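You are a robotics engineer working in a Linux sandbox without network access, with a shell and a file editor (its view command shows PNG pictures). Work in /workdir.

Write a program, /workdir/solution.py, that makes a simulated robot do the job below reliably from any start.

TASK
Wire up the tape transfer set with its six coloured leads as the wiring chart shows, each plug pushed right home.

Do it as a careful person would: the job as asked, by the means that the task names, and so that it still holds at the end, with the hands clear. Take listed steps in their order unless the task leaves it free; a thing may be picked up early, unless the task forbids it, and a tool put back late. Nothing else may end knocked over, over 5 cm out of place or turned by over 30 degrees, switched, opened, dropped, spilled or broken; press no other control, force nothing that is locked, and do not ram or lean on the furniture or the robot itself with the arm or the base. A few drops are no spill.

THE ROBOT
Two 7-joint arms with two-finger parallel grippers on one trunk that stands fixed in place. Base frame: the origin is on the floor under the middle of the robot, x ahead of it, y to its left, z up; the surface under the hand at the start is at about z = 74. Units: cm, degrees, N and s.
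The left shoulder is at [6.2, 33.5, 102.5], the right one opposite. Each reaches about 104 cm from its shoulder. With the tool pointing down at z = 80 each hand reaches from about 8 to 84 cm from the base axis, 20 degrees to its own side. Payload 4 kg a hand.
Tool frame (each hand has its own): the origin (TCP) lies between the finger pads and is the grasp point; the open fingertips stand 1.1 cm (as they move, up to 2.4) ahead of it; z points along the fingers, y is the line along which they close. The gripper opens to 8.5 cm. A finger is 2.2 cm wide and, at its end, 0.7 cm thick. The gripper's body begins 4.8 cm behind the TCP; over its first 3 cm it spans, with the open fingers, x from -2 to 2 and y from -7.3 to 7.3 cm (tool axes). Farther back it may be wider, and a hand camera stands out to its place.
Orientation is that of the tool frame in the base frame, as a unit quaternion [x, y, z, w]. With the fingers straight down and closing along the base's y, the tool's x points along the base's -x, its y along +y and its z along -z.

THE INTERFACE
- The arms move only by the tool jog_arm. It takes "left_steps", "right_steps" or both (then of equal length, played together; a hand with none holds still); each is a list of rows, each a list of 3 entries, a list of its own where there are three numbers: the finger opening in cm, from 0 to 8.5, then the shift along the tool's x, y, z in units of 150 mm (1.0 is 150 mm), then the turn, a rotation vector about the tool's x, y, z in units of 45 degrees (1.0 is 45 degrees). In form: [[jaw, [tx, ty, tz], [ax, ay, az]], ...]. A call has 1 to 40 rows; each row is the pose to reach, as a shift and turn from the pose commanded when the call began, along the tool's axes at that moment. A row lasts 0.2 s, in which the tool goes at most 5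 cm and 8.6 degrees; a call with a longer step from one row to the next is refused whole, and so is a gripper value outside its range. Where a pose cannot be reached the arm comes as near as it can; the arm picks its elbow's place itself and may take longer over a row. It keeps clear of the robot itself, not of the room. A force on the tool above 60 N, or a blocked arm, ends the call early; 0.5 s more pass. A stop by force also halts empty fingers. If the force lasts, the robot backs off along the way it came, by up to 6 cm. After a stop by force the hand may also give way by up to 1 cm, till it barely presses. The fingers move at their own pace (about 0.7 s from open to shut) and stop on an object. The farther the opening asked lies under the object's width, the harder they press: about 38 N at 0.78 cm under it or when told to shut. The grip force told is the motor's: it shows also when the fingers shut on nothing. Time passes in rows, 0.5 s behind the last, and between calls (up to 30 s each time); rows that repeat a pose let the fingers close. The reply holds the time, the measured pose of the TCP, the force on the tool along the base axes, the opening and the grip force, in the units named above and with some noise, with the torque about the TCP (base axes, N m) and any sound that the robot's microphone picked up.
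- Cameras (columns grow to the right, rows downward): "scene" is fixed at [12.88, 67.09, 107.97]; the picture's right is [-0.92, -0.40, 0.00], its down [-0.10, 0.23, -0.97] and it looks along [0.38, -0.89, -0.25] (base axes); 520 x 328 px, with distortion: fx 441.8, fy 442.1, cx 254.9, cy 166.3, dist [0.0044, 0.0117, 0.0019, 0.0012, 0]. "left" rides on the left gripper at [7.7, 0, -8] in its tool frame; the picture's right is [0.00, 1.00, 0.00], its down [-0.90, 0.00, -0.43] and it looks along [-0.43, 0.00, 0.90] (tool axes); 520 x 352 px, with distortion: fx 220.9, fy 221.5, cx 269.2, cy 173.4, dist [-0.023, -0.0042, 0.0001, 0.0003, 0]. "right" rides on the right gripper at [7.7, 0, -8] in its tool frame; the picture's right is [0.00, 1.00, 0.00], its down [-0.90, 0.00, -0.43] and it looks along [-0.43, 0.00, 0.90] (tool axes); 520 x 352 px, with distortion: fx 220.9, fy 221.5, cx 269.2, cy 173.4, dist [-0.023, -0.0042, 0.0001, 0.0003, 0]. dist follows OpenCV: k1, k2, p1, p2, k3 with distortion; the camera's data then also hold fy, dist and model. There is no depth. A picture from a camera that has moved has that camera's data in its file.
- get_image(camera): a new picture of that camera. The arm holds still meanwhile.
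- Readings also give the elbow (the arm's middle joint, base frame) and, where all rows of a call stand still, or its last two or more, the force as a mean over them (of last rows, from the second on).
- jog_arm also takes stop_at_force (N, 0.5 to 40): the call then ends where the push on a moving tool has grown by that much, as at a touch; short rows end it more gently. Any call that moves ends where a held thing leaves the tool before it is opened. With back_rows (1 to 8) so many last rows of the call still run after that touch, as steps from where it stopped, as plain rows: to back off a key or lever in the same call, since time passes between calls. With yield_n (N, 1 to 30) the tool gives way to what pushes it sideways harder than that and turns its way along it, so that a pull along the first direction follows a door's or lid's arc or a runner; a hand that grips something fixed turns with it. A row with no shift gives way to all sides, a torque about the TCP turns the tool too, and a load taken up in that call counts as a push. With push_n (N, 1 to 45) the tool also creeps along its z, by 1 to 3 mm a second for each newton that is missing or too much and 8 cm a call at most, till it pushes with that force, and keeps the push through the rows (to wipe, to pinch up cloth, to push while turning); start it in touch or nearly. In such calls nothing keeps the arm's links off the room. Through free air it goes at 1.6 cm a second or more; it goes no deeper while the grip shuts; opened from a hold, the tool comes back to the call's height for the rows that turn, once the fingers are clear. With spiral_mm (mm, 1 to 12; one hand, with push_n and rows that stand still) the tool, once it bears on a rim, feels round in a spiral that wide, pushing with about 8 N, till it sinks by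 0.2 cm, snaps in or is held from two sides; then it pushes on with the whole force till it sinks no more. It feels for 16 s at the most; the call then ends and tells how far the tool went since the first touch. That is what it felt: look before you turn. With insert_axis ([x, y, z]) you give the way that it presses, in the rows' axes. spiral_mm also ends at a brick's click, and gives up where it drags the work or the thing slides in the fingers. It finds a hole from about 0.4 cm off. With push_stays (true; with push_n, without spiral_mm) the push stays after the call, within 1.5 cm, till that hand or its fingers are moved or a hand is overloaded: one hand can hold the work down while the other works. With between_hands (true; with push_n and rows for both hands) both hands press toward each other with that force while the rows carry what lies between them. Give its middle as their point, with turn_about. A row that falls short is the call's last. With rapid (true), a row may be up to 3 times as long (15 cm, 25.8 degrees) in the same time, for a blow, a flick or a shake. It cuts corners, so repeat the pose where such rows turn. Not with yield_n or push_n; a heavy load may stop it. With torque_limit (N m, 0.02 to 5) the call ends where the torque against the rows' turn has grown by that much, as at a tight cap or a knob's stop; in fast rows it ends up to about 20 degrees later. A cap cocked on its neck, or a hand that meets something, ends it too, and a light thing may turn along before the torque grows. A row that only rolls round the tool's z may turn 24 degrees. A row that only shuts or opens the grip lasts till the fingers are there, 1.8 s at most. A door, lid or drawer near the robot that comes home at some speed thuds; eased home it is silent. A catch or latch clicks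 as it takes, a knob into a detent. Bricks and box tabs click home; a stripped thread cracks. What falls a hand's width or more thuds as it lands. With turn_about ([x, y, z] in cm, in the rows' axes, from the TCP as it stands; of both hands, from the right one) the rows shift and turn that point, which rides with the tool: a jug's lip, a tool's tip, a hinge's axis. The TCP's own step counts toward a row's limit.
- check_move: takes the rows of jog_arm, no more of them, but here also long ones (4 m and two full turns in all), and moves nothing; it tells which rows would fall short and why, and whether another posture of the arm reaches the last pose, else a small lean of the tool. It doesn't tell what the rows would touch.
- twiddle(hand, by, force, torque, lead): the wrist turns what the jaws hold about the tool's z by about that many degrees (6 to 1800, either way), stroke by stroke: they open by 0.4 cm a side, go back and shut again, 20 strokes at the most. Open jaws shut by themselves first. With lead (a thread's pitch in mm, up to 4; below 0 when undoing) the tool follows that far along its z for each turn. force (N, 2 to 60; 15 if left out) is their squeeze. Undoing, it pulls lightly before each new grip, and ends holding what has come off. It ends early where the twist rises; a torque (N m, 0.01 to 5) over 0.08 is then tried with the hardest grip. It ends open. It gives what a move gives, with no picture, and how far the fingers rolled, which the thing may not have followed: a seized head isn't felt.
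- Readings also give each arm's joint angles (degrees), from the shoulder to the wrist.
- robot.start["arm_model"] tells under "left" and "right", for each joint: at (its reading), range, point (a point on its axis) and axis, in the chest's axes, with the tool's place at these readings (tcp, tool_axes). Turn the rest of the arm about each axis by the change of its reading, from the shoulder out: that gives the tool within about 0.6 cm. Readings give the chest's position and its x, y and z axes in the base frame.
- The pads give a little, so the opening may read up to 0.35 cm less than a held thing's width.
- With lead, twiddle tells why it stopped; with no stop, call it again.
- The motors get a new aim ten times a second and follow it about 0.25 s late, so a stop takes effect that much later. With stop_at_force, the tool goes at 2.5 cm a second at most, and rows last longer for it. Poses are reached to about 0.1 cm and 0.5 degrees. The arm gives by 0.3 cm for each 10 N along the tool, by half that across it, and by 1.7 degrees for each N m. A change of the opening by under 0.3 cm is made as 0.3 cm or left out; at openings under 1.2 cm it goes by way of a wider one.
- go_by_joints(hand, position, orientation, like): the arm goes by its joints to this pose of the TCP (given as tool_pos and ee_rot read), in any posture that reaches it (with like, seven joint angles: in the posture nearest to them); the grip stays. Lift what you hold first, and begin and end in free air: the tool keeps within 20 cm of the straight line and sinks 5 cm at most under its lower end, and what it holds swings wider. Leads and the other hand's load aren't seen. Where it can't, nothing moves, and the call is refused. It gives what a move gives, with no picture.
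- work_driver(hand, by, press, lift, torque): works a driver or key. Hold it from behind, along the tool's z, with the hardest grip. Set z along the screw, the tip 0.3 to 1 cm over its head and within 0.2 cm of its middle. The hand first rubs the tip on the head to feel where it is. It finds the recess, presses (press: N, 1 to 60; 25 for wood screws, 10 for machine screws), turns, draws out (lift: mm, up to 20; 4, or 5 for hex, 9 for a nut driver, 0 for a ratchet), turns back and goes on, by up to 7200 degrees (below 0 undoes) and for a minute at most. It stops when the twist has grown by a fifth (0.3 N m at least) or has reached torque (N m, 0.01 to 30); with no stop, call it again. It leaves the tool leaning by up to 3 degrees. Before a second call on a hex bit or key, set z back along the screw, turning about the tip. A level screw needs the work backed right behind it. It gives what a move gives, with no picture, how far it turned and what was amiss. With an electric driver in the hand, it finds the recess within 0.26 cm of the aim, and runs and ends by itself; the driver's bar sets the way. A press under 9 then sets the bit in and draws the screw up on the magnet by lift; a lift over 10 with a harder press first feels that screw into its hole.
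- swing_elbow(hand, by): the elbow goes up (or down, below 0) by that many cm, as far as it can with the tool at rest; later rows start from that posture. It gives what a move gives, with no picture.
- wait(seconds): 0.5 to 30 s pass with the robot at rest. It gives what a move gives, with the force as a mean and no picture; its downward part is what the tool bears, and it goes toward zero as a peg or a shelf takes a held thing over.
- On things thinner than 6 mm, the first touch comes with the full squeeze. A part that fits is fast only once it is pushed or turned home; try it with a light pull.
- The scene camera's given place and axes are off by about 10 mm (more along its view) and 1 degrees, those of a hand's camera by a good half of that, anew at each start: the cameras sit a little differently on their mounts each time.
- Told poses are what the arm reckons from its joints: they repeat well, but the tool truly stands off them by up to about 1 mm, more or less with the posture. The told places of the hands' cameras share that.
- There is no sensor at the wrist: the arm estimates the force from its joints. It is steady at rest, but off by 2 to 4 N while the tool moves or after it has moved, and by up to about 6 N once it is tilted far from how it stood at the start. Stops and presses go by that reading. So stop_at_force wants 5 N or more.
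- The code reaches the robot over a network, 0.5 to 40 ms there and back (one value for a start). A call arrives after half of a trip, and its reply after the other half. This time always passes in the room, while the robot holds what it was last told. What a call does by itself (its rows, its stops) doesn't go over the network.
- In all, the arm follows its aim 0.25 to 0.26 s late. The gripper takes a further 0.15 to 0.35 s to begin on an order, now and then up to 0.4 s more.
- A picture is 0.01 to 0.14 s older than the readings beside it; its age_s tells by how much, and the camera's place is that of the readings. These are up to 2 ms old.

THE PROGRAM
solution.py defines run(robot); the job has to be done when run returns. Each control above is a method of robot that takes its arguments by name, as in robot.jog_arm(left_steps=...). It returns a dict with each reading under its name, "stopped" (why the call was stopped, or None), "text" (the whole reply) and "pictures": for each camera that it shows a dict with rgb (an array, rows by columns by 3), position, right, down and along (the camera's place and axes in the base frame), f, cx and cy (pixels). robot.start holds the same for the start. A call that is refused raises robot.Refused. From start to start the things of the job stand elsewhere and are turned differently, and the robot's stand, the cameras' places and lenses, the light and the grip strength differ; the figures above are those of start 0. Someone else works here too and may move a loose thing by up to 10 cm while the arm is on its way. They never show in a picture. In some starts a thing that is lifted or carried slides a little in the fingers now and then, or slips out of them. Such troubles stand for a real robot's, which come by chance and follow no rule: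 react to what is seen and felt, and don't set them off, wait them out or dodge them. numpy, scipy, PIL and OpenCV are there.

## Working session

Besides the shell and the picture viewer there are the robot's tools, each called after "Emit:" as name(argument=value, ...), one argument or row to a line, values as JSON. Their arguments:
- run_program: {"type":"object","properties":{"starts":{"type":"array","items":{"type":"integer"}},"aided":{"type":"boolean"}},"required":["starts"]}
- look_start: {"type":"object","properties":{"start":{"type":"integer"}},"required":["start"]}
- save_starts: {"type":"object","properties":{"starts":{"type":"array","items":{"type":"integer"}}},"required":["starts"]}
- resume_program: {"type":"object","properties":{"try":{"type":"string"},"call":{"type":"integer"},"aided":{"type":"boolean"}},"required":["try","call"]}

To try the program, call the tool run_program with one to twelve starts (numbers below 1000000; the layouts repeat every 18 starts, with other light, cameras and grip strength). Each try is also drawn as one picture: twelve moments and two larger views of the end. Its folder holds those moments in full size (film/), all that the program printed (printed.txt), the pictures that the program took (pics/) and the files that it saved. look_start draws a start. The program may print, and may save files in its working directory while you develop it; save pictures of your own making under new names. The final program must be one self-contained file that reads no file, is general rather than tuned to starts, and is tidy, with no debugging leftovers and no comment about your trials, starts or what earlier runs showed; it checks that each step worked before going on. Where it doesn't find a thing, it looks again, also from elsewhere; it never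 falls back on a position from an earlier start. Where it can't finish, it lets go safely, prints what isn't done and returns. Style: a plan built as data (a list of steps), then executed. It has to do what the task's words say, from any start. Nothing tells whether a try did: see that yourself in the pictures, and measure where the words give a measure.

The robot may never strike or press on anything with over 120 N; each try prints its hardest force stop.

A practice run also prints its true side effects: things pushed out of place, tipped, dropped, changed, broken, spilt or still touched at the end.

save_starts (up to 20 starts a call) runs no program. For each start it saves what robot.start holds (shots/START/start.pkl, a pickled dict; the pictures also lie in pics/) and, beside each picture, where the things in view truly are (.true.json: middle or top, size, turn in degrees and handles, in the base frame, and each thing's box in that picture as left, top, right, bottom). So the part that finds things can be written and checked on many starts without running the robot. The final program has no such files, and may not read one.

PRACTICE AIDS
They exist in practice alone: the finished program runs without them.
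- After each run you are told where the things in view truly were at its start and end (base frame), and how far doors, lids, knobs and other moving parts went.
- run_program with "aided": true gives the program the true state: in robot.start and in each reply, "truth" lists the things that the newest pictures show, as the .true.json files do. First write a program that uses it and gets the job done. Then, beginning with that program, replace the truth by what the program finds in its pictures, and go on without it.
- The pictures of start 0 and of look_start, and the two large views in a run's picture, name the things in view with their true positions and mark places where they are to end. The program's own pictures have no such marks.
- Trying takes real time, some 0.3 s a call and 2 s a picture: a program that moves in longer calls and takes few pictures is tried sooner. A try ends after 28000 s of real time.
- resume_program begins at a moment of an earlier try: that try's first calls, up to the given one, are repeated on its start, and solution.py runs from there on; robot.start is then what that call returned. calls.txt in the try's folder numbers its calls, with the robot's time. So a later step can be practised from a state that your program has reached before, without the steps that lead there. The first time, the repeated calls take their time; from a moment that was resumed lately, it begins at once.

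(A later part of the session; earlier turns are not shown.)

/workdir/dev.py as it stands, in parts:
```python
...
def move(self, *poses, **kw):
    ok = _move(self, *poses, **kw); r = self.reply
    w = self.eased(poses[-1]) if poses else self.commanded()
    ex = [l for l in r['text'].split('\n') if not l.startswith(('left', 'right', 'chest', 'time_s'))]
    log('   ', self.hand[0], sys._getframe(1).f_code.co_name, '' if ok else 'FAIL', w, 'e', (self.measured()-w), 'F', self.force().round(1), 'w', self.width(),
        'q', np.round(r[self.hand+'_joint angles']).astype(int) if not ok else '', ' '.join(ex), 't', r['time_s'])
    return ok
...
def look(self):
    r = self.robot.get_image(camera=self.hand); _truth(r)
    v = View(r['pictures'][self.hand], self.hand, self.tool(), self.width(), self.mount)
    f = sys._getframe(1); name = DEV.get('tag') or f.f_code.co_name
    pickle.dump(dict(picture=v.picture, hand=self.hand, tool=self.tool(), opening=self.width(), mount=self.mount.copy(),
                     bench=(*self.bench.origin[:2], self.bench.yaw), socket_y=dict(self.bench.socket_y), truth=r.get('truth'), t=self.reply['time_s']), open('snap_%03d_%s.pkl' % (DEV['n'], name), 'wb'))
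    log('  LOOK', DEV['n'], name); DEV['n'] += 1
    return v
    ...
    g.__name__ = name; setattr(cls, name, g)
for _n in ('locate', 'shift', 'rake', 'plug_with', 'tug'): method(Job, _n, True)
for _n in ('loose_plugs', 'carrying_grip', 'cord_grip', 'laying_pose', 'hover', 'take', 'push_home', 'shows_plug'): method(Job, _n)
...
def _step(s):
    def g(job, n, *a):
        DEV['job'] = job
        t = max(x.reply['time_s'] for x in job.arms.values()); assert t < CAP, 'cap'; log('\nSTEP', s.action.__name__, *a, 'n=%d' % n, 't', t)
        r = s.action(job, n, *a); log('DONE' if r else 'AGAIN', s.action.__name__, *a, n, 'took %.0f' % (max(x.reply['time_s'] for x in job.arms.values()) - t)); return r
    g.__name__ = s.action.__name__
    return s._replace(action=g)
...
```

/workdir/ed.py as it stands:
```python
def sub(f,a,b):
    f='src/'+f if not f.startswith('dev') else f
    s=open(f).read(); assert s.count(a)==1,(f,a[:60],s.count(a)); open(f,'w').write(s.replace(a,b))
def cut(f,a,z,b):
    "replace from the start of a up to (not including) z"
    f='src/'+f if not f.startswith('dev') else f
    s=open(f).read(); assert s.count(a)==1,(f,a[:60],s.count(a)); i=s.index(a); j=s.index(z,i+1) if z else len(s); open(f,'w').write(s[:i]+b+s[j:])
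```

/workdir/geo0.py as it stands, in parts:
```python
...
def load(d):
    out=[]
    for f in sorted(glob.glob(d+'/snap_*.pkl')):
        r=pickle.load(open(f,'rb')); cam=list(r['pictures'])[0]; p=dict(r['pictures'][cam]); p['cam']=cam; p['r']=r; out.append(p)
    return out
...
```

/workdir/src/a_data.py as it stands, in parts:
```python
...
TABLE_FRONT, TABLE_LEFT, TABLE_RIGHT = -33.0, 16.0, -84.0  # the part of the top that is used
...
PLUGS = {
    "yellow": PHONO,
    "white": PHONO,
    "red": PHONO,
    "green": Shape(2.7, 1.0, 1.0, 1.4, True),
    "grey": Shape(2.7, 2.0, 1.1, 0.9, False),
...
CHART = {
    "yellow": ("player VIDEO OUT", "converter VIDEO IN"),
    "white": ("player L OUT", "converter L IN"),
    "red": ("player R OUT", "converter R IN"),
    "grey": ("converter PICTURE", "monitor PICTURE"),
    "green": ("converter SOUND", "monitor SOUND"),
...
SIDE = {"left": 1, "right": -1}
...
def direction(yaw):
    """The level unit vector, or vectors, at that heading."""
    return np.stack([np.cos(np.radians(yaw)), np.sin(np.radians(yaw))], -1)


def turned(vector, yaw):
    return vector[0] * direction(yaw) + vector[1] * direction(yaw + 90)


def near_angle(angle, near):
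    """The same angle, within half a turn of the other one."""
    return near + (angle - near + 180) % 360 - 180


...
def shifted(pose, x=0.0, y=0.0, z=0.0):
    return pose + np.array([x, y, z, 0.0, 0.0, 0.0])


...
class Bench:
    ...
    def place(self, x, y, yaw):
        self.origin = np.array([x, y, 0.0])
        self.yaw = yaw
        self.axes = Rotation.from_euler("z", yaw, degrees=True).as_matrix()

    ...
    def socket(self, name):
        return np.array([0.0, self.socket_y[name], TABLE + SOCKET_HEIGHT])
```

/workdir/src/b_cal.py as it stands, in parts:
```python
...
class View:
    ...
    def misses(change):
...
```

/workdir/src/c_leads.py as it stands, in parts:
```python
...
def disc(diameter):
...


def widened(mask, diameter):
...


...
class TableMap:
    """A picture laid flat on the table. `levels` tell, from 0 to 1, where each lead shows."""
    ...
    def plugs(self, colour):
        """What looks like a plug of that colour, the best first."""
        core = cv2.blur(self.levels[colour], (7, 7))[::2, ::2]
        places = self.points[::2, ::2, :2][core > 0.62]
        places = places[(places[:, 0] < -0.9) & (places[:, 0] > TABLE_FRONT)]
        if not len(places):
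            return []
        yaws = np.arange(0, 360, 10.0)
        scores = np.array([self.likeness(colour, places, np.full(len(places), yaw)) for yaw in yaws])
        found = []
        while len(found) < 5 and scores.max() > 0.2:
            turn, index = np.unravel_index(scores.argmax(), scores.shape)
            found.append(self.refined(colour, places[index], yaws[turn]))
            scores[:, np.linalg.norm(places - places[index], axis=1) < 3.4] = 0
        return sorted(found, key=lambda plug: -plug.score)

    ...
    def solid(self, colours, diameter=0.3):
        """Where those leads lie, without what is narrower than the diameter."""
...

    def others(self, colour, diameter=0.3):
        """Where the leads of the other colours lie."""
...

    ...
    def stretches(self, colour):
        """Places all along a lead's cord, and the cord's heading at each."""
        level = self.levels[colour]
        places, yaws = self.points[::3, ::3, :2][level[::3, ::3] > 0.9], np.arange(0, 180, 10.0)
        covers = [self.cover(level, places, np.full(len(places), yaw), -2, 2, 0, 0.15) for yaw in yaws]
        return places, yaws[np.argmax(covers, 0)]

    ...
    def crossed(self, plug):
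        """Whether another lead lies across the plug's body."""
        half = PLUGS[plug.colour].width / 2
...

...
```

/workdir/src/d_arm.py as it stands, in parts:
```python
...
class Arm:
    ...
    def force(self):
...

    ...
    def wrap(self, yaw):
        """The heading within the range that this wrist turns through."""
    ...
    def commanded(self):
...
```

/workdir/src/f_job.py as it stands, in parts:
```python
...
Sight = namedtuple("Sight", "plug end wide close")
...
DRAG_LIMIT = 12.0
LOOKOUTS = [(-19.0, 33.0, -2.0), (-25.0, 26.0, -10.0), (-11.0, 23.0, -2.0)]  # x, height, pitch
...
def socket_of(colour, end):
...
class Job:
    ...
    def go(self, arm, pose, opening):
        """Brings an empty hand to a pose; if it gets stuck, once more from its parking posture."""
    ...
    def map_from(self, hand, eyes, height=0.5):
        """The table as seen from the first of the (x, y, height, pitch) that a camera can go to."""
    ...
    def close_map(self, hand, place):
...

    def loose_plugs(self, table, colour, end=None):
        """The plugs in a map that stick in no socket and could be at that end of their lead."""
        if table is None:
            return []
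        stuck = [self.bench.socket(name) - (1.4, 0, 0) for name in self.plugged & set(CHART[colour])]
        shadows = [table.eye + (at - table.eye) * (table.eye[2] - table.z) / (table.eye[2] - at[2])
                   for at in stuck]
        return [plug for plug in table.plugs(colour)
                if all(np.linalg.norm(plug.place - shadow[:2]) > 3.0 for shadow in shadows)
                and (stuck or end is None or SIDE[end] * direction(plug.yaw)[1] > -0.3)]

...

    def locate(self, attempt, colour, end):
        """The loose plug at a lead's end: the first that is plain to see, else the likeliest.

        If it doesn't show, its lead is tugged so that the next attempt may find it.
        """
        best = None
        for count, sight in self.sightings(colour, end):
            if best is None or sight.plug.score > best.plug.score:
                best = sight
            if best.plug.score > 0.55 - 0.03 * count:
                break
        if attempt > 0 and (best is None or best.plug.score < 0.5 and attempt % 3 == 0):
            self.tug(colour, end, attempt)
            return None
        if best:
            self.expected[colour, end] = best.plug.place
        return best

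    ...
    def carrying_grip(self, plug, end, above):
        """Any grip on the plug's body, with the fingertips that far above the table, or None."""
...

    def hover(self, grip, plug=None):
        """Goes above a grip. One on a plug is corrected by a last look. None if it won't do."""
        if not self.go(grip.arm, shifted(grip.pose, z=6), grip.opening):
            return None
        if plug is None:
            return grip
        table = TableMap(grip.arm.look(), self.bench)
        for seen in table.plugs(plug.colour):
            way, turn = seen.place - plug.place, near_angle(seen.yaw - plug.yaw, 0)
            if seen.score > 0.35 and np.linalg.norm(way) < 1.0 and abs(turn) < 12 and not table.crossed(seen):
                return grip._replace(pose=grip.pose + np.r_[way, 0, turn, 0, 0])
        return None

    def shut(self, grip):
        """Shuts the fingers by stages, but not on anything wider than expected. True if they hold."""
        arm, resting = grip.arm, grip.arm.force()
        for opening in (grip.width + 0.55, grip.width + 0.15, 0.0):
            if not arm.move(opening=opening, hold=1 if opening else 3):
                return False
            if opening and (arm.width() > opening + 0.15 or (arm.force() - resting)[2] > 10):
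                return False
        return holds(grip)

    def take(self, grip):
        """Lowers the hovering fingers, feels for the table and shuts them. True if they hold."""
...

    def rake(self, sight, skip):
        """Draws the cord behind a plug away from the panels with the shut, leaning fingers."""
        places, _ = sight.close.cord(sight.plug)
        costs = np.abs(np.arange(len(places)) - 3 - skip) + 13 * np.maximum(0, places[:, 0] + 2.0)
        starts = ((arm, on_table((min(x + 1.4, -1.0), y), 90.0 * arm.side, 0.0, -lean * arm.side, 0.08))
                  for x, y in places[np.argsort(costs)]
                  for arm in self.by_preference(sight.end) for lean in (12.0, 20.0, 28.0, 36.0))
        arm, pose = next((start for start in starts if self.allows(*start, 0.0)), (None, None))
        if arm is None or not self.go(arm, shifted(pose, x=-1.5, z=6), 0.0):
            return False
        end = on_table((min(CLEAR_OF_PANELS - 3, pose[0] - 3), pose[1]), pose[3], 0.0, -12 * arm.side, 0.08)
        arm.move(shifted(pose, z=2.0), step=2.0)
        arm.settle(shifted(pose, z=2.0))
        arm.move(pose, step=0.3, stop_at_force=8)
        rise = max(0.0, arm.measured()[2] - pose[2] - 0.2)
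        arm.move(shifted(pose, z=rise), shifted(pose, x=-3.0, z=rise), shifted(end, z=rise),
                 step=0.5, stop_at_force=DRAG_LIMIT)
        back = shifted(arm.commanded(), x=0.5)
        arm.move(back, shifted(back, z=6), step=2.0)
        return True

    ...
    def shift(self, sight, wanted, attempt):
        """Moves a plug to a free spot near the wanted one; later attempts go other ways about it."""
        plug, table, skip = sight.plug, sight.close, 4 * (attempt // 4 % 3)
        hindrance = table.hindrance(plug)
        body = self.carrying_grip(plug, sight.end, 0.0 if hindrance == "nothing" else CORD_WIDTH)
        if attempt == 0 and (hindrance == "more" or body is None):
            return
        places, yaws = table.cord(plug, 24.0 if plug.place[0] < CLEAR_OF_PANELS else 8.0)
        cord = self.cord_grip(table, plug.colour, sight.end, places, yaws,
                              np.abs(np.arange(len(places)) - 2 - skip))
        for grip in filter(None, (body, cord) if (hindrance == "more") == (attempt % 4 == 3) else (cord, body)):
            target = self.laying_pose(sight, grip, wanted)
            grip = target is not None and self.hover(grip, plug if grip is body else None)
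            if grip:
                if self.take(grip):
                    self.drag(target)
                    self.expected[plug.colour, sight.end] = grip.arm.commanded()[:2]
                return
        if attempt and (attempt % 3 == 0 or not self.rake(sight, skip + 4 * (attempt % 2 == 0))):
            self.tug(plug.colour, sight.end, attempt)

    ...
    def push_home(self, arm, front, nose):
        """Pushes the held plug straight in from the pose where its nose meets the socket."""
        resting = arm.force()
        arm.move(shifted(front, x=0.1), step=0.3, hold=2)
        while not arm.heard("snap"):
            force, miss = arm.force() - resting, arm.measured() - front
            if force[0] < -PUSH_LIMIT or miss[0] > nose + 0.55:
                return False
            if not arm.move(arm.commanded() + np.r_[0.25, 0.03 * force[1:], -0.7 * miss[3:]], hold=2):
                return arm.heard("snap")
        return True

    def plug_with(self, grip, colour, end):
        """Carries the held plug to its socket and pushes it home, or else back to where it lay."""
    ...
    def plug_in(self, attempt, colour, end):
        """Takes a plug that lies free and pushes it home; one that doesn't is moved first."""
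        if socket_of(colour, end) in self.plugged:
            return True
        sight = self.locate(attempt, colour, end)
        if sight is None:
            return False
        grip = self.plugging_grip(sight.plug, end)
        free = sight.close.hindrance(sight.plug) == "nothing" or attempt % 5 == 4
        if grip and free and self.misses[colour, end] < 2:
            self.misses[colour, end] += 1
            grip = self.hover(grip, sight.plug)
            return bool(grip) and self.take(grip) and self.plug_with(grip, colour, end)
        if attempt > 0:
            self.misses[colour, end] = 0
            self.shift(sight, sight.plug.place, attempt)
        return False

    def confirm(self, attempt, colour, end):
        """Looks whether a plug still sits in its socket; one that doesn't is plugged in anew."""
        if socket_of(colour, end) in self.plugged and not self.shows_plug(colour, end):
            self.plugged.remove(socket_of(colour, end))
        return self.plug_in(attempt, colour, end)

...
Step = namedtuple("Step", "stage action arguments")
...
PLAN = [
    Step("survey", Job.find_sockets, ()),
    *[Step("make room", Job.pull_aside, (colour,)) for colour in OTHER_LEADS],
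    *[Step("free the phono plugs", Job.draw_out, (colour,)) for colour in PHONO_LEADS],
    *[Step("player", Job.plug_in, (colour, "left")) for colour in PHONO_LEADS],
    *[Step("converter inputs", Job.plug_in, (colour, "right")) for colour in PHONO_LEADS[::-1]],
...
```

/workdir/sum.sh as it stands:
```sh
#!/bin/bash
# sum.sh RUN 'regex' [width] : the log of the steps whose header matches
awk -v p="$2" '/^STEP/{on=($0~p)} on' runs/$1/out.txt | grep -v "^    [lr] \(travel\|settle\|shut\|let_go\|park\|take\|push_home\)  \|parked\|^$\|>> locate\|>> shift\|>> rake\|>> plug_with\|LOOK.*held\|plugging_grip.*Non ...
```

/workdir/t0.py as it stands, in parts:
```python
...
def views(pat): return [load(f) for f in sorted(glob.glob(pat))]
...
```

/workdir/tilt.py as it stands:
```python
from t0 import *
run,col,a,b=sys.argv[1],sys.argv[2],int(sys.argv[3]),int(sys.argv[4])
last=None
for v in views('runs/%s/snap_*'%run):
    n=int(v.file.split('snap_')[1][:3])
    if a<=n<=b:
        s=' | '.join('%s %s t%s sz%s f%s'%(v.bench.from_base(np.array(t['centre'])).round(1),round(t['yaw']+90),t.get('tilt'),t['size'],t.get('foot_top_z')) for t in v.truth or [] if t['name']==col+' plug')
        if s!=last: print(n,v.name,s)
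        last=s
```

View /workdir/v/m.png

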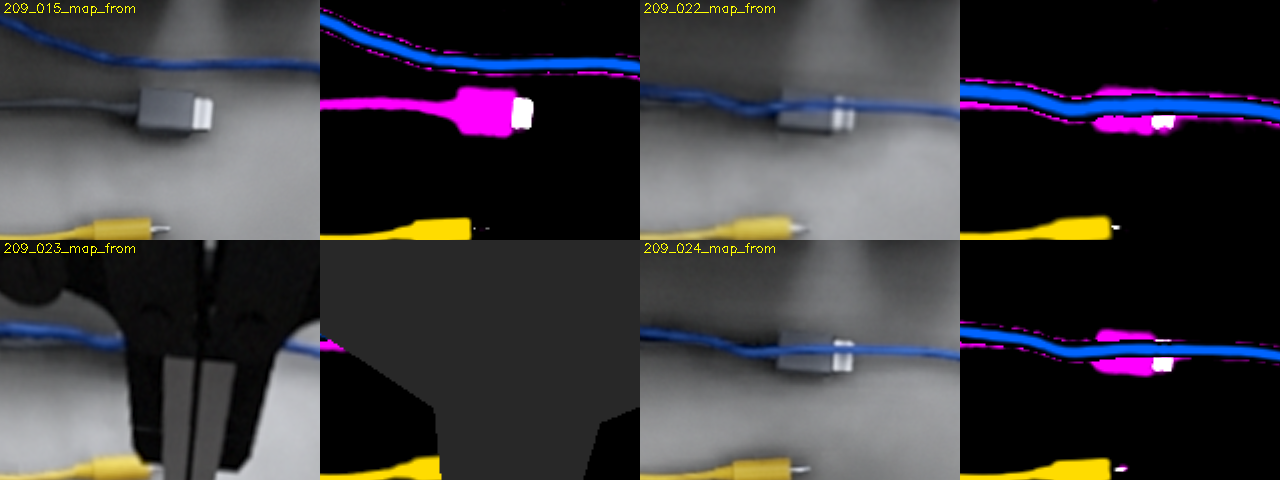

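```bash
cd /workdir && cat > rolled.py <<'E'
import glob,pickle,sys,numpy as np
for d in sorted(sum((glob.glob('runs/%s*'%a) for a in sys.argv[1:]),[])):
    out={}
    for f in sorted(glob.glob(d+'/snap_*hover*')+glob.glob(d+'/snap_*held*')):
        r=pickle.load(open(f,'rb'))
        for t in r['truth'] or []:
            if t['name'].endswith('plug') and np.linalg.norm(np.array(t['centre'])[:2]-r['tool'][0][:2])<3:
                lo,hi=t['foot_top_z']
                if abs((t.get('tilt') or 90)-90)>6 or (t['name']=='grey plug' and hi-lo>1.45): out.setdefault(t['name'][:-5],[]).append('%s%s:t%d,h%.1f,z%.1f'%(f.split('snap_')[1][:3],f[-5],t.get('tilt') or 0,hi-lo,t['centre'][2]))
    for k,v in out.items(): print(d[5:],k,' '.join(v[:7]),len(v))
E
python rolled.py 015 016 017 | cut -c1-220
```

```text
016_start33 green 156d:t99,h2.0,z78.1 165d:t101,h2.1,z78.3 2
017_start201 green 135r:t100,h1.9,z75.5 1
017_start208 grey 127r:t70,h2.6,z75.0 128d:t70,h2.6,z78.5 131r:t72,h3.0,z75.2 134r:t72,h3.0,z75.2 135d:t71,h3.0,z78.7 138r:t73,h2.9,z75.2 139d:t72,h2.8,z78.6 26
017_start209 grey 115r:t89,h1.9,z74.9 126r:t89,h2.1,z75.1 133r:t89,h2.2,z75.1 140r:t89,h2.2,z75.1 147r:t89,h2.2,z75.1 154r:t89,h2.2,z75.1 161r:t89,h2.2,z75.1 12
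017_start30 grey 122r:t77,h2.1,z74.8 136r:t82,h1.7,z74.7 137d:t82,h1.7,z78.2 160r:t67,h2.7,z75.0 4
017_start34 grey 139r:t88,h1.5,z74.7 142r:t84,h1.6,z74.7 2
017_start35 green 096r:t82,h1.9,z74.7 1
017_start35 grey 103r:t94,h1.9,z74.9 1
```

```bash
cd /workdir && cat ed.py build.sh; grep -n "1032\.[0-9]\|1031\.[0-9]\|1030\.[0-9]" runs/017_start209/calls.txt | head -5 | cut -c1-200; wc -l runs/017_start209/calls.txt; grep -n " 99[3-9]\.[0-9]" runs/017_start208/calls.txt | head | cut -c1-200; grep "^real" runs/017_start20[89]/out.txt; grep -n "^STEP\|^DONE\|^AGAIN" runs/017_start209/out.txt | sed -n '60,110p' | grep -v STEP | cut -c1-60 | tr '\n' ';'
```

```text
def sub(f,a,b):
    f='src/'+f if not f.startswith('dev') else f
    s=open(f).read(); assert s.count(a)==1,(f,a[:60],s.count(a)); open(f,'w').write(s.replace(a,b))
def cut(f,a,z,b):
    "replace from the start of a up to (not including) z"
    f='src/'+f if not f.startswith('dev') else f
    s=open(f).read(); assert s.count(a)==1,(f,a[:60],s.count(a)); i=s.index(a); j=s.index(z,i+1) if z else len(s); open(f,'w').write(s[:i]+b+s[j:])
#!/bin/bash
# build.sh [extra files] : final sources, then the extras
cd /workdir; cat src/*.py "$@" > solution.py && python -c "import ast;ast.parse(open('solution.py').read())" && wc -l solution.py
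612:612 1031.0 s jog_arm
613:613 1032.6 s jog_arm
1140 runs/017_start209/calls.txt
645:645 993.2 s jog_arm
646:646 994.8 s jog_arm
647:647 995.9 s jog_arm
648:648 997.6 s jog_arm
runs/017_start208/out.txt:real 2527.2054851055145
runs/017_start209/out.txt:real 2476.156400203705
898:AGAIN plug_in blue left 3 took 85;932:AGAIN plug_in grey left 1 took 30;966:AGAIN plug_in grey left 2 took 32;1004:AGAIN plug_in grey left 3 took 34;1050:DONE plug_in blue left 4 took 57;1089:AGAIN plug_in grey left 4 took 36;1136:AGAIN plug_in grey left 5 took 38;1176:AGAIN plug_in grey left 6 took 37;1215:AGAIN plug_in grey left 7 took 36;1262:AGAIN plug_in grey left 8 took 38;1300:AGAIN plug_in grey left 9 took 35;1339:AGAIN plug_in grey left 10 took 36;1384:AGAIN plug_in grey left 11 took 39;1421:AGAIN plug_in grey left 12 took 27;1465:DONE plug_in grey right 0 took 48;1486:AGAIN plug_in green right 0 took 13;1530:DONE plug_in blue right 0 took 44;1564:AGAIN plug_in green right 1 took 27;1607:DONE plug_in green right 2 took 45;1615:DONE confirm yellow left 0 took 16;1621:DONE confirm yellow right 0 took 2;1627:DONE confirm white left 0 took 2;1633:DONE confirm white right 0 took 2;1639:DONE confirm red left 0 took 2;1645:DONE confirm red right 0 took 2;1659:AGAIN confirm grey left 0 took 11;
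```

```bash
cd /workdir && mkdir -p old/src017 && cp src/*.py old/src017/ && cat > e1.py <<'E'
from ed import *
F='f_job.py'
cut(F,'    def loose_plugs(self','    def locate(self','''    def loose_plugs(self, table, colour, end):
        """The plugs in a map that stick in no socket and could be at that end of their lead."""
        if table is None:
            return []
        stuck = [self.bench.socket(name) - (1.4, 0, 0) for name in self.plugged & set(CHART[colour])]
        shadows = [table.eye + (at - table.eye) * (table.eye[2] - table.z) / (table.eye[2] - at[2])
                   for at in stuck]

        def nearest_end(plug):
            return min(SIDE, key=lambda side: np.linalg.norm(plug.place - self.expected[colour, side]))

        return [plug for plug in table.plugs(colour)
                if all(np.linalg.norm(plug.place - shadow[:2]) > 3.0 for shadow in shadows)
                and (stuck or SIDE[end] * direction(plug.yaw)[1] > -0.3 or nearest_end(plug) == end)]

    def sightings(self, colour, end):
        """Looks from one place after the other; yields the close looks that each one leads to."""
        expected = self.expected[colour, end][1]
        spots = [(x, y, height, pitch) for y in expected + np.array([0, -22, 22, -44, 44, -66, 66])
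                 for x, height, pitch in LOOKOUTS if TABLE_RIGHT < y < TABLE_LEFT]
        spots.sort(key=lambda spot: abs(spot[1] - expected) + 1.2 * abs(spot[2] - LOOKOUTS[0][1]))
        checked = []
        for count, spot in enumerate(spots):
            wide = self.map_from(end, [spot])
            for guess in self.loose_plugs(wide, colour, end)[:2]:
                looks = sum(np.linalg.norm(guess.place - place) < 2 for place in checked)
                if guess.score < 0.25 or looks > count // 3:
                    continue
                checked.append(guess.place)
                close = self.close_map(end, guess.place - 2 * direction(guess.yaw))
                for plug in self.loose_plugs(close, colour, end):
                    if np.linalg.norm(plug.place - guess.place) < 12:
                        yield count, Sight(plug, end, wide, close)

''')
cut(F,'    def hover(self','    def shut(self','''    def hover(self, grip, plug=None):
        """Goes above a grip, and looks whether its plug is still there to be taken. None if not.

        A nose can pass for part of the body, so of two sightings the one farther back counts.
        """
        if not self.go(grip.arm, shifted(grip.pose, z=6), grip.opening):
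            return None
        if plug is None:
            return grip
        table = TableMap(grip.arm.look(), self.bench)
        for seen in table.plugs(plug.colour):
            ahead, aside = turned(seen.place - plug.place, -plug.yaw)
            turn = near_angle(seen.yaw - plug.yaw, 0)
            if (seen.score > 0.35 and -1.0 < ahead < 1.5 and abs(aside) < 0.7 and abs(turn) < 12
                    and not table.crossed(seen)):
                way = turned((min(ahead, 0.0), aside / 2), plug.yaw)
                return grip._replace(pose=grip.pose + np.r_[way, 0, turn / 2, 0, 0])
        return None

''')
sub(F,'''    def rake(self, sight, skip):''','''    def press_flat(self, sight):
        """Presses on a plug with the shut fingertips, since one that lies tilted stays so."""
        grip = self.carrying_grip(sight.plug, sight.end, PLUGS[sight.plug.colour].height)
        if grip and self.go(grip.arm, shifted(grip.pose, z=6), 0.0):
            grip.arm.move(shifted(grip.pose, z=2), step=2.0)
            grip.arm.move(shifted(grip.pose, z=-0.1), step=0.25, stop_at_force=DRAG_LIMIT)
            grip.arm.move(shifted(grip.pose, z=6), step=2.0)

    def rake(self, sight, skip):''')
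sub(F,'''        for grip in filter(None, (body, cord) if (hindrance == "more") == (attempt % 4 == 3) else (cord, body)):
''','''        awkward = hindrance == "more" or self.misses.pop((plug.colour, sight.end), 0) > 1
        for grip in filter(None, (body, cord) if awkward == (attempt % 4 == 3) else (cord, body)):
''')
sub(F,'''            if not arm.move(arm.commanded() + np.r_[0.25, 0.03 * force[1:], -0.7 * miss[3:]], hold=2):
''','''            aside = 0.03 * force[1:] if force[0] < -4 else -0.5 * miss[1:3]
            if not arm.move(arm.commanded() + np.r_[0.25, aside, -0.7 * miss[3:]], hold=2):
''')
cut(F,'''            self.misses[colour, end] += 1''','    def confirm(self','''            self.misses[colour, end] += 1
            grip = self.hover(grip, sight.plug)
            if grip and self.take(grip) and self.plug_with(grip, colour, end):
                return True
            if grip:
                self.press_flat(sight)
        elif attempt > 0:
            self.shift(sight, sight.plug.place, attempt)
        return False

''')
sub(F,'''awkward = hindrance == "more" or self.misses.pop((plug.colour, sight.end), 0) > 1''','''awkward = self.misses.pop((plug.colour, sight.end), 0) > 1 or hindrance == "more"''')
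C='c_leads.py'
sub(C,'''        core = cv2.blur(self.levels[colour], (7, 7))[::2, ::2]
''','''        level = self.levels[colour]
        bridged = cv2.morphologyEx(level, cv2.MORPH_CLOSE, disc(1.3)) * widened(self.others(colour), 0.7)
        core = cv2.blur(np.maximum(level, bridged), (7, 7))[::2, ::2]
''')
E
python e1.py && cat > t1.py <<'E'
from t0 import *
for n in (15,22,23,24,25):
    v=views('runs/017_start209/snap_%03d*'%n)[0]; t=time.time(); T=TableMap(v,v.bench); print(n,[(p.place.round(1),round(p.yaw),round(p.score,2)) for p in T.plugs('grey')],time.time()-t)
E
python t1.py; cat tfind.py
```

```text
15 [(array([ -6.6, -50.3]), -94, np.float32(0.78))] 0.4000084400177002
22 [(array([ -6.5, -50.3]), 82, np.float32(0.5)), (array([ -4.1, -32.9]), 77, np.float32(0.37)), (array([ -5.3, -37.9]), -80, np.float32(0.27))] 0.42243456840515137
23 [(array([ -4.2, -33. ]), 77, np.float32(0.36)), (array([ -5.1, -39. ]), -92, np.float32(0.28))] 0.32140254974365234
24 [(array([ -6.6, -50.2]), 82, np.float32(0.72))] 0.3080325126647949
25 [(array([ -6.5, -50.1]), -101, np.float32(0.37)), (array([ -5.2, -41.6]), 90, np.float32(0.22))] 0.3397397994995117
from t0 import *
from multiprocessing import Pool
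def one(f):
    v=load(f); m=TableMap(v,v.bench); out=[]
    if v.name in('map_from','aim_at'): kind='pre' if v.name=='aim_at' else 'out' if m.eye[2]>96 else 'close'
    else: kind=v.name.split('_')[0]
    for col in PLUGS:
        if v.name not in('out','map_from','aim_at') and not v.name.endswith(col): continue
        if col=='blue': 
            out+=[(kind,col,'?',p.score,0,0,0,v.tag,p.place) for p in m.plugs(col)]; continue
        T=true_plugs(v,col)
        if v.name=='aim_at':
            tp=v.bench.from_base(v.tool_position); T=[t for t in T if np.linalg.norm(t[0][:2]-tp[:2])<1.6]
            if not T: continue
        F=m.plugs(col); used=set()
        for c,yaw,_ in T:
            if c[2]>75.3:
                sh=m.eye+(c-m.eye)*(m.eye[2]-m.z)/(m.eye[2]-c[2]); used|={k for k,p in enumerate(F) if np.linalg.norm(p.place-sh[:2])<3}; continue
            near=[k for k,p in enumerate(F) if np.linalg.norm(p.place-c[:2])<1.5]; used|=set(near)
            if m.at(m.seen,along(c[:2],yaw,patch(-3,2.5,0,1.3))).min()<.5: continue
            if near:
                p=F[near[0]]; e=p.place-c[:2]; out.append((kind,col,'hit',p.score,e@direction(yaw),e@direction(yaw+90),near_angle(p.yaw-yaw,0),v.tag,c[:2],f,m.hindrance(p)))
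            else: out.append((kind,col,'miss',0,0,0,0,v.tag,c[:2],f))
        if v.name!='aim_at': out+=[(kind,col,'false',p.score,0,0,0,v.tag,p.place,f) for k,p in enumerate(F) if k not in used and -33<p.place[0]]
    return out
if __name__=='__main__':
    cv2.setNumThreads(1)
    fs=[f for pat in sys.argv[1:] for f in sorted(glob.glob(pat)) if '012_start24' not in f and f.split('/')[-1][9:12] in('out','clo','pre','map','aim') and not('013' in f and int(f.split('/')[-1][5:8])%2)]
    t=time.time(); R=sum(Pool(2).map(one,fs),[]); print(len(fs),time.time()-t); pickle.dump(R,open('/tmp/R.pkl','wb'))
    print(np.histogram([r[3] for r in R if r[2]=='?'],np.arange(.2,1.01,.1))[0])
    for kind in('out','close','pre'):
      for col in PLUGS:
        H=np.array([r[3:7] for r in R if r[:3]==(kind,col,'hit')]); Fa=sorted([r[3] for r in R if r[:3]==(kind,col,'false')])[::-1]
        if len(H): print(kind,col,len(H),'miss',sum(r[:3]==(kind,col,'miss') for r in R),'sc',np.percentile(H[:,0],[0,3,10,50]),'mean',H[:,1:].mean(0),'sd',H[:,1:].std(0),'false',np.array(Fa[:3]),sum(x>.4 for x in Fa))
```

```bash
cd /workdir && cat > e2.py <<'E'
from ed import *
C='c_leads.py'
sub(C,'''        level = self.levels[colour]
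        bridged = cv2.morphologyEx(level, cv2.MORPH_CLOSE, disc(1.3)) * widened(self.others(colour), 0.7)
        core = cv2.blur(np.maximum(level, bridged), (7, 7))[::2, ::2]
''','''        bridged = cv2.morphologyEx(self.solid([colour]), cv2.MORPH_CLOSE, disc(1.3))
        hidden = bridged * widened(self.others(colour), 0.7)
        core = cv2.blur(np.maximum(self.levels[colour], hidden), (7, 7))[::2, ::2]
''')
E
python e2.py; python t1.py
sed -i "s/and not('013' in f and int(f.split('\/')\[-1\]\[5:8\])%2)/and int(f.split('\/')[-1][5:8])%3==0/" tfind.py
cat >> tfind.py <<'E'
    print('reversed',[(r[7],r[1],round(r[3],2)) for r in R if r[2]=='hit' and abs(r[6])>90][:30])
E
timeout 280 python tfind.py 'runs/017*/snap*' 2>&1 | cut -c1-400 | grep -v "yellow\|^out red\|^close red"
cp src/c_leads.py /tmp/c_new.py; cp old/src017/c_leads.py src/; timeout 280 python tfind.py 'runs/017*/snap*' 2>&1 | cut -c1-400| grep -v "yellow\|^out red\|^close red"; cp /tmp/c_new.py src/c_leads.py
```

```text
15 [(array([ -6.6, -50.3]), -94, np.float32(0.78))] 0.38350343704223633
22 [(array([ -6.5, -50.3]), 82, np.float32(0.5))] 0.35170483589172363
23 [] 0.3054790496826172
24 [(array([ -6.6, -50.2]), 82, np.float32(0.72))] 0.3134911060333252
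25 [(array([ -6.5, -50.1]), -101, np.float32(0.37))] 0.3024027347564697
442 140.76384568214417
[ 25  28  29  12  50  44  51 111]
out white 35 miss 0 sc [0.42 0.56 0.83 0.96] mean [-0.06  0.02  0.15] sd [0.18 0.08 1.45] false [0.5  0.46 0.42] 4
out green 125 miss 0 sc [0.34 0.56 0.75 0.92] mean [-0.33  0.    0.22] sd [ 0.25  0.08 22.69] false [0.82 0.78 0.67] 57
out grey 187 miss 0 sc [0.28 0.37 0.46 0.66] mean [ 0.11 -0.    5.54] sd [ 0.29  0.16 58.58] false [0.57 0.49 0.43] 5
close white 29 miss 0 sc [0.67 0.68 0.82 0.91] mean [-0.08  0.01 -0.05] sd [0.17 0.09 1.22] false [0.6  0.54 0.54] 19
close green 60 miss 0 sc [0.57 0.63 0.94 0.98] mean [-0.18  0.02  5.9 ] sd [ 0.17  0.06 31.94] false [0.95 0.56 0.49] 23
close grey 137 miss 0 sc [0.41 0.48 0.6  0.82] mean [ 0.16 -0.01 -4.78] sd [ 0.22  0.09 57.02] false [0.35 0.34 0.28] 0
reversed [('200_132_map_from', 'green', np.float32(0.98)), ('200_135_map_from', 'green', np.float32(0.99)), ('208_015_map_from', 'grey', np.float32(0.5)), ('209_024_map_from', 'grey', np.float32(0.72)), ('209_036_map_from', 'grey', np.float32(0.85)), ('209_039_map_from', 'grey', np.float32(0.64)), ('209_060_map_from', 'grey', np.float32(0.52)), ('209_066_map_from', 'grey', np.float32(0.48)), ('209
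442 130.68613481521606
[ 24  28  29  12  50  44  51 111]
out white 35 miss 0 sc [0.42 0.56 0.83 0.96] mean [-0.06  0.02  0.15] sd [0.18 0.08 1.45] false [0.5  0.46 0.42] 4
out green 125 miss 0 sc [0.34 0.56 0.75 0.92] mean [-0.33  0.    0.22] sd [ 0.25  0.08 22.69] false [0.82 0.73 0.67] 57
out grey 186 miss 1 sc [0.26 0.37 0.46 0.66] mean [ 0.11 -0.01  4.64] sd [ 0.3   0.16 57.36] false [0.57 0.49 0.43] 5
close white 29 miss 0 sc [0.67 0.68 0.82 0.91] mean [-0.08  0.01 -0.05] sd [0.17 0.09 1.22] false [0.6  0.54 0.54] 19
close green 60 miss 0 sc [0.57 0.63 0.94 0.98] mean [-0.18  0.02  5.9 ] sd [ 0.17  0.06 31.94] false [0.95 0.56 0.49] 23
close grey 137 miss 0 sc [0.41 0.48 0.6  0.82] mean [ 0.16 -0.01 -4.78] sd [ 0.22  0.09 57.02] false [0.35 0.34 0.28] 0
reversed [('200_132_map_from', 'green', np.float32(0.98)), ('200_135_map_from', 'green', np.float32(0.99)), ('208_015_map_from', 'grey', np.float32(0.5)), ('209_036_map_from', 'grey', np.float32(0.85)), ('209_039_map_from', 'grey', np.float32(0.64)), ('209_060_map_from', 'grey', np.float32(0.52)), ('209_066_map_from', 'grey', np.float32(0.48)), ('209_075_map_from', 'grey', np.float32(0.86)), ('209
```

```bash
cd /workdir && cp old/src017/c_leads.py src/ && cat > mkres.py <<'E'
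# mkres.py RUN TIME 'colour end' ... : writes dres.py, which restores the program's state at that time
import sys,glob,pickle,re
run,T=sys.argv[1],float(sys.argv[2]); mounts={}
for f in sorted(glob.glob('runs/%s/snap_*'%run))[14:]:
    r=pickle.load(open(f,'rb')); mounts[r['hand']]=[float(x) for x in r['mount']]
    if len(mounts)==2: break
done=[];exp={}
for b in open('runs/%s/out.txt'%run).read().split('\nSTEP ')[1:]:
    h=b.split('\n')[0].split()
    if float(h[-1])>=T: break
    if re.search(r'< plug_with.*True',b): done.append((h[1],h[2]))
    for m in re.finditer(r'< locate \[\d+, (\w+), (\w+)\] -> Plug\(\w+, \[\s*(\S+)\s+(\S+)\s*\]',b): exp[m.group(1),m.group(2)]=[float(m.group(3)),float(m.group(4))]
steps=[tuple(a.split()) for a in sys.argv[3:]]
open('dres.py','w').write('''
def restore(job, attempt):
    job.bench.place(*%r); job.bench.socket_y.update(%r)
    for h, m in %r.items(): job.arms[h].mount[:] = m; job.arms[h].heading = job.arms[h].wrap(job.arms[h].commanded()[3])
    job.plugged |= {socket_of(*p) for p in %r}
    for c in CHART:
        for e in SIDE: job.expected[c, e] = np.array(%r.get((c, e), [-16, -30 + 20 * SIDE[e]]), float)
    for c, e in %r: job.misses[c, e] = 0
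    return True
CAP = %f
PLAN[:] = [Step('r', restore, ())] + [_step(Step('s%%d' %% k, Job.plug_in, a)) for k, a in enumerate(%r)] + [_step(Step('f', Job.clear_hands, ()))]
'''%(tuple(float(x) for x in r['bench']),{k:float(v) for k,v in r['socket_y'].items()},mounts,done,exp,steps,T+450,steps))
E
sed -i "s/for _n in ('locate', 'shift', 'rake', 'plug_with', 'tug')/for _n in ('locate', 'shift', 'rake', 'plug_with', 'tug', 'press_flat')/" dev.py
python mkres.py 017_start209 1032 'grey left' 'grey right' && ./build.sh dev.py dres.py
```

```text
1392 solution.py
```

Emit:
resume_program(
  try="017_start209",
  call=613,
  aided=true,
)

```text
start 209: the program ran to its end; ended at 1340 s after 198 calls; force stops 0; side effects: none; picture: runs/018_start209/film.png
truly, at the start (base frame, cm): yellow lead middle [47.7, -15.9, 74.3]; yellow plug middle [46.3, 8.2, 74.6], turned 3.0 degrees; yellow plug middle [48.9, -40.0, 74.6], turned -177.0 degrees; white lead middle [33.2, -7.5, 74.3]; white plug middle [35.2, 16.6, 74.6], turned -5.0 degrees; white plug middle [31.1, -31.5, 74.6], turned 175.0 degrees; red lead middle [42.7, -19.9, 74.3]; red plug middle [41.9, 4.2, 74.6], turned 2.0 degrees; red plug middle [43.5, -44.1, 74.6], turned -178.0 degrees; grey lead middle [56.5, -18.1, 74.3]; grey plug middle [57.8, 5.9, 74.5], turned -1.0 degrees; grey plug middle [54.8, -42.1, 74.5], turned 175.0 degrees; green lead middle [35.0, -28.9, 74.2]; green plug middle [36.9, -4.6, 74.5], turned -4.0 degrees; green plug middle [33.1, -53.1, 74.5], turned 175.0 degrees; blue lead middle [58.9, -28.5, 74.2]
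truly, at the end (base frame, cm): yellow lead middle [48.4, -0.7, 75.9]; yellow plug middle [60.1, 8.1, 78.0], turned -90.0 degrees; yellow plug middle [60.1, -4.5, 78.0], turned -90.0 degrees; white lead middle [47.7, -0.8, 76.1]; white plug middle [60.1, 4.7, 78.0], turned -90.0 degrees; white plug middle [60.1, -7.9, 78.0], turned -89.0 degrees; red lead middle [47.5, -4.8, 75.8]; red plug middle [60.0, 1.3, 78.0], turned -90.0 degrees; red plug middle [60.0, -11.3, 77.9], turned -89.0 degrees; grey lead middle [48.6, -23.8, 77.0]; grey plug middle [60.1, -15.5, 78.0], turned 91.0 degrees; grey plug middle [60.1, -32.5, 78.0], turned 90.0 degrees; green lead middle [41.6, -27.8, 75.1]; green plug middle [60.3, -19.5, 78.0], turned -90.0 degrees; green plug middle [34.5, -48.5, 74.5], turned -178.0 degrees; blue lead middle [47.1, -41.3, 74.3]
not done: the green lead is not plugged into monitor SOUND
not done: the blue lead is not plugged into converter DATA
not done: the blue lead is not plugged into drive DATA
```

```bash
cd /workdir && ./sum.sh 018_start209 'plug_in' 200 | grep -v "loose_plugs\|hindrance\|carrying_grip" | head -50; python tilt.py 018_start209 grey 0 200 | cut -c1-200 | head -20
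```

```text
STEP plug_in grey left n=0 t 1032.6
 < locate [0, grey, left] -> Plug(grey, [-9.56 -75.42], -30.31, 0.78)
AGAIN plug_in grey left 0 took 6
STEP plug_in grey left n=1 t 1038.1
 < locate [1, grey, left] -> Plug(grey, [-9.56 -75.43], -30.39, 0.75)
 cord_grip [., grey, left, arr(40, 2), arr(40,)] -> Grip(right, [-13.06 -73.28 76.4 -30.39 0. 0. ], 1.50, 0.45)
 laying_pose [Plug(grey, [-9.56 -75.43], -30.39, 0.75), Grip(right, [-9.82 -75.28 76.85 -30.39 0. 0. ], 3.00, 2.00), [-9.56 -75.43]] -> [-14.08 -70.14 76.85 -75.39 0. 0. ]
L4  hover [Grip(right, [-9.82 -75.28 76.85 -30.39 0. 0. ], 3.00, 2.00), Plug(grey, [-9.56 -75.43], -30.39, 0.75)] -> Grip(right, [-9.82 -75.27 76.85 -31.34 0. 0. ], 3.00, 2.00)
 take [Grip(right, [-9.82 -75.27 76.85 -31.34 0. 0. ], 3.00, 2.00)] -> True
 r drag [-14.08 -70.14 79.35 -75.39 0. 0. ] e [0.02 0.01 0.04 0.29 -0.07 0.09] F [1.9 -0.5 -3. ] w 1.99 q t 1060.9
 r lay_down [-14.08 -70.14 77. -75.39 0. 0. ] e [0.01 0.05 -0.01 0.29 -0.07 0.09] F [2. 0.1 -1.6] w 1.99 q t 1062.5
 < shift [Plug(grey, [-9.56 -75.43], -30.39, 0.75), [-9.56 -75.43], 1] -> None
AGAIN plug_in grey left 1 took 29
STEP plug_in grey left n=2 t 1066.9
 < locate [2, grey, left] -> Plug(grey, [-20.93 -71.31], -170.13, 0.96)
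 cord_grip [., grey, left, arr(40, 2), arr(40,)] -> Grip(right, [-16.87 -70.73 76.4 -174.13 0. 0. ], 1.50, 0.45)
 laying_pose [Plug(grey, [-20.93 -71.31], -170.13, 0.96), Grip(right, [-20.63 -71.25 76.4 -170.13 0. 0. ], 3.00, 2.00), [-20.93 -71.31]] -> [-23.73 -72.18 76.4 -155.13 0. 0. ]
L7  hover [Grip(right, [-20.63 -71.25 76.4 -170.13 0. 0. ], 3.00, 2.00), Plug(grey, [-20.93 -71.31], -170.13, 0.96)] -> Grip(right, [-20.63 -71.26 76.4 -170.41 0. 0. ], 3.00, 2.00)
 take [Grip(right, [-20.63 -71.26 76.4 -170.41 0. 0. ], 3.00, 2.00)] -> False
 < shift [Plug(grey, [-20.93 -71.31], -170.13, 0.96), [-20.93 -71.31], 2] -> None
AGAIN plug_in grey left 2 took 26
STEP plug_in grey left n=3 t 1092.5
 < locate [3, grey, left] -> Plug(grey, [-20.65 -71.92], -169.68, 0.96)
L10  hover [Grip(right, [-20.02 -71.81 76.53 -169.68 8. 0. ], 3.00, 2.00), Plug(grey, [-20.65 -71.92], -169.68, 0.96)] -> Grip(right, [-20.02 -71.84 76.53 -169.74 8. 0. ], 3.00, 2.00)
 take [Grip(right, [-20.02 -71.84 76.53 -169.74 8. 0. ], 3.00, 2.00)] -> False
>> press_flat [Plug(grey, [-20.65 -71.92], -169.68, 0.96)]
 r press_flat [-20.35 -71.87 79.5 -169.68 0. 0. ] e [-0.03 -0.01 0.03 0.18 -0.14 -0.22] F [1. 0.5 0.7] w 0.0 q t 1123.5
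 r press_flat [-20.35 -71.87 77.4 -169.68 0. 0. ] e [0.04 -0.03 0.2 0.18 -0.24 -0.09] F [0.7 1.3 4.2] w 0.0 q t 1126.1
 r press_flat [-20.35 -71.87 83.5 -169.68 0. 0. ] e [-0.03 -0.04 0.01 0.18 -0.14 -0.22] F [2.3 1.5 -2.1] w 0.0 q t 1127.6
 < press_flat [Plug(grey, [-20.65 -71.92], -169.68, 0.96)] -> None
AGAIN plug_in grey left 3 took 35
STEP plug_in grey left n=4 t 1127.6
 < locate [4, grey, left] -> Plug(grey, [-20.3 -72.8], -169.44, 0.97)
L13  hover [Grip(right, [-19.67 -72.68 76.53 -169.44 8. 0. ], 3.00, 2.00), Plug(grey, [-20.3 -72.8], -169.44, 0.97)] -> Grip(right, [-19.67 -72.72 76.53 -169.9 8. 0. ], 3.00, 2.00)
 take [Grip(right, [-19.67 -72.72 76.53 -169.9 8. 0. ], 3.00, 2.00)] -> False
>> press_flat [Plug(grey, [-20.3 -72.8], -169.44, 0.97)]
 r press_flat [-20. -72.75 79.5 -169.44 0. 0. ] e [-0.03 0.02 -0.07 0.05 0.22 -0.14] F [1.8 1.8 -2. ] w 0.0 q t 1158.5
 r press_flat [-20. -72.75 77.4 -169.44 0. 0. ] e [0.01 0.01 0.07 0.05 0.1 -0.12] F [1.4 1.3 1.3] w 0.0 q t 1161.0
 r press_flat [-20. -72.75 83.5 -169.44 0. 0. ] e [-0.01 -0.03 0.06 0.05 0.1 -0.12] F [2.3 1. -1. ] w 0.0 q t 1162.5
 < press_flat [Plug(grey, [-20.3 -72.8], -169.44, 0.97)] -> None
AGAIN plug_in grey left 4 took 35
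STEP plug_in grey left n=5 t 1162.5
 < locate [5, grey, left] -> Plug(grey, [-20.3 -72.88], -170.76, 0.97)
 cord_grip [., grey, left, arr(40, 2), arr(40,)] -> Grip(right, [-15.65 -72.25 76.4 -170.76 0. 0. ], 1.50, 0.45)
 laying_pose [Plug(grey, [-20.3 -72.88], -170.76, 0.97), Grip(right, [-15.65 -72.25 76.4 -170.76 0. 0. ], 1.50, 0.45), [-20.3 -72.88]] -> [-17.67 -69.07 76.4 -155.76 0. 0. ]
 hover [Grip(right, [-15.65 -72.25 76.4 -170.76 0. 0. ], 1.50, 0.45), None] -> Grip(right, [-15.65 -72.25 76.4 -170.76 0. 0. ], 1.50, 0.45)
 take [Grip(right, [-15.65 -72.25 76.4 -170.76 0. 0. ], 1.50, 0.45)] -> True
 r drag [-17.67 -69.07 78.9 -155.76 0. 0. ] e [0.03 0.02 -0.01 -0.28 -0.14 -0.09] F [0.2 1.1 -1.8] w 0.21 q t 1193.2
 r lay_down [-17.67 -69.07 76.55 -155.76 0. 0. ] e [0.04 0.02 -0.03 -0.28 -0.14 -0.09] F [2.3 1.5 -0.4] w 0.21 q t 1194.8
 < shift [Plug(grey, [-20.3 -72.88], -170.76, 0.97), [-20.3 -72.88], 5] -> None
0 map_from [ -9.6 -75.5  74.5] 150 t90 sz[2.0, 1.1, 4.6] f[74.0, 75.1] | [-16.2 -78.8  74.9] 216 t89 sz[2.0, 1.1, 4.6] f[74.0, 75.9]
5 map_from [-14.1 -69.7  74.6] 119 t89 sz[2.0, 1.1, 4.6] f[74.0, 75.2] | [-20.8 -71.3  75.2] 187 t88 sz[2.0, 1.1, 4.6] f[74.0, 76.4]
8 map_from [-14.1 -69.7  74.6] 119 t88 sz[2.0, 1.1, 4.6] f[74.0, 75.2] | [-20.5 -71.9  75.2] 186 t86 sz[2.0, 1.1, 4.6] f[73.9, 76.5]
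11 map_from [-14.  -69.4  74.6] 120 t88 sz[2.0, 1.1, 4.6] f[74.0, 75.3] | [-20.2 -72.8  75. ] 190 t88 sz[2.0, 1.1, 4.6] f[74.0, 76.1]
14 map_from [-14.  -69.4  74.6] 120 t88 sz[2.0, 1.1, 4.6] f[74.0, 75.3] | [-20.1 -72.9  75. ] 189 t88 sz[2.0, 1.1, 4.6] f[74.0, 76.0]
16 map_from [-14.2 -68.4  74.6] 120 t88 sz[2.0, 1.1, 4.6] f[74.0, 75.2] | [-21.6 -71.1  75.3] 178 t84 sz[2.0, 1.1, 4.6] f[73.9, 76.7]
19 map_from [-16.1 -64.8  74.7] 108 t86 sz[2.0, 1.1, 4.6] f[73.9, 75.4] | [-21.3 -68.1  74.5] 147 t90 sz[2.0, 1.1, 4.6] f[74.0, 75.1]
22 held [ -2.8 -23.7  78. ] 180 t91 sz[2.0, 1.1, 4.6] f[77.3, 78.6] | [-21.1 -58.4  75. ] 181 t92 sz[2.0, 1.1, 4.6] f[74.0, 76.1]
23 map_from [ -1.4 -23.6  78. ] 180 t91 sz[2.0, 1.1, 4.6] f[77.4, 78.6] | [-19.6 -57.9  74.6] 103 t89 sz[2.0, 1.1, 4.6] f[74.0, 75.1]
27 held [ -1.4 -23.6  78. ] 180 t91 sz[2.0, 1.1, 4.6] f[77.4, 78.6] | [ -2.9 -40.6  78. ] 180 t90 sz[2.0, 1.1, 4.6] f[77.5, 78.6]
```

```bash
cd /workdir && sed -n '645,652p' runs/017_start208/calls.txt; grep -n " 1091\.0" runs/017_start208/calls.txt; python mkres.py 017_start208 1090 'grey right' && ./build.sh dev.py dres.py
```

```text
645 993.2 s jog_arm
646 994.8 s jog_arm
647 995.9 s jog_arm
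648 997.6 s jog_arm
649 1001.1 s jog_arm
650 1001.1 s get_image
651 1003.8 s jog_arm
652 1003.8 s get_image
717:717 1091.0 s jog_arm
1392 solution.py
```

Emit:
resume_program(
  try="017_start208",
  call=717,
  aided=true,
)

```text
start 208: the program ran to its end; ended at 1546 s after 306 calls; force stops 0; side effects: none; picture: runs/019_start208/film.png
truly, at the start (base frame, cm): yellow lead middle [57.9, 2.1, 74.3]; yellow plug middle [52.4, 25.6, 74.6], turned 13.0 degrees; yellow plug middle [63.3, -21.5, 74.6], turned -167.0 degrees; white lead middle [37.4, 0.7, 74.3]; white plug middle [35.9, 24.8, 74.6], turned 3.0 degrees; white plug middle [38.7, -23.4, 74.6], turned -177.0 degrees; red lead middle [42.9, 2.7, 74.3]; red plug middle [41.9, 26.8, 74.6], turned 2.0 degrees; red plug middle [43.8, -21.4, 74.6], turned -178.0 degrees; grey lead middle [63.4, -8.4, 74.3]; grey plug middle [64.7, 15.7, 74.5], turned -3.0 degrees; grey plug middle [62.0, -32.4, 74.5], turned 177.0 degrees; green lead middle [53.9, -18.3, 74.3]; green plug middle [48.6, 4.9, 74.5], turned 1.0 degrees; green plug middle [57.3, -41.9, 74.5], turned 173.0 degrees; blue lead middle [51.4, -14.1, 74.2]
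truly, at the end (base frame, cm): yellow lead middle [52.9, 10.1, 76.0]; yellow plug middle [65.1, 18.1, 78.0], turned -90.0 degrees; yellow plug middle [65.0, 5.5, 78.0], turned -90.0 degrees; white lead middle [52.8, 9.8, 76.2]; white plug middle [65.1, 14.7, 78.0], turned -97.0 degrees; white plug middle [65.1, 2.1, 78.0], turned -89.0 degrees; red lead middle [52.6, 4.8, 75.8]; red plug middle [65.1, 11.3, 78.0], turned -90.0 degrees; red plug middle [65.1, -1.3, 78.0], turned -89.0 degrees; grey lead middle [49.2, -19.9, 75.4]; grey plug middle [65.1, -5.5, 78.0], turned -90.0 degrees; grey plug middle [47.9, -37.2, 75.2], turned -127.0 degrees; green lead middle [53.2, -19.0, 75.8]; green plug middle [65.4, -9.5, 78.0], turned -90.0 degrees; green plug middle [65.4, -27.5, 78.0], turned -90.0 degrees; blue lead middle [54.0, -25.0, 75.7]
CRASH ^^^^^^^^^^^^^^^^^^^^^^^^^^^^
  File "solution.py", line 1372, in g
    t = max(x.reply['time_s'] for x in job.arms.values()); assert t < CAP, 'cap'; log('\nSTEP', s.action.__name__, *a, 'n=%d' % n, 't', t)
                                                                  ^^^^^^^
AssertionError: cap
```

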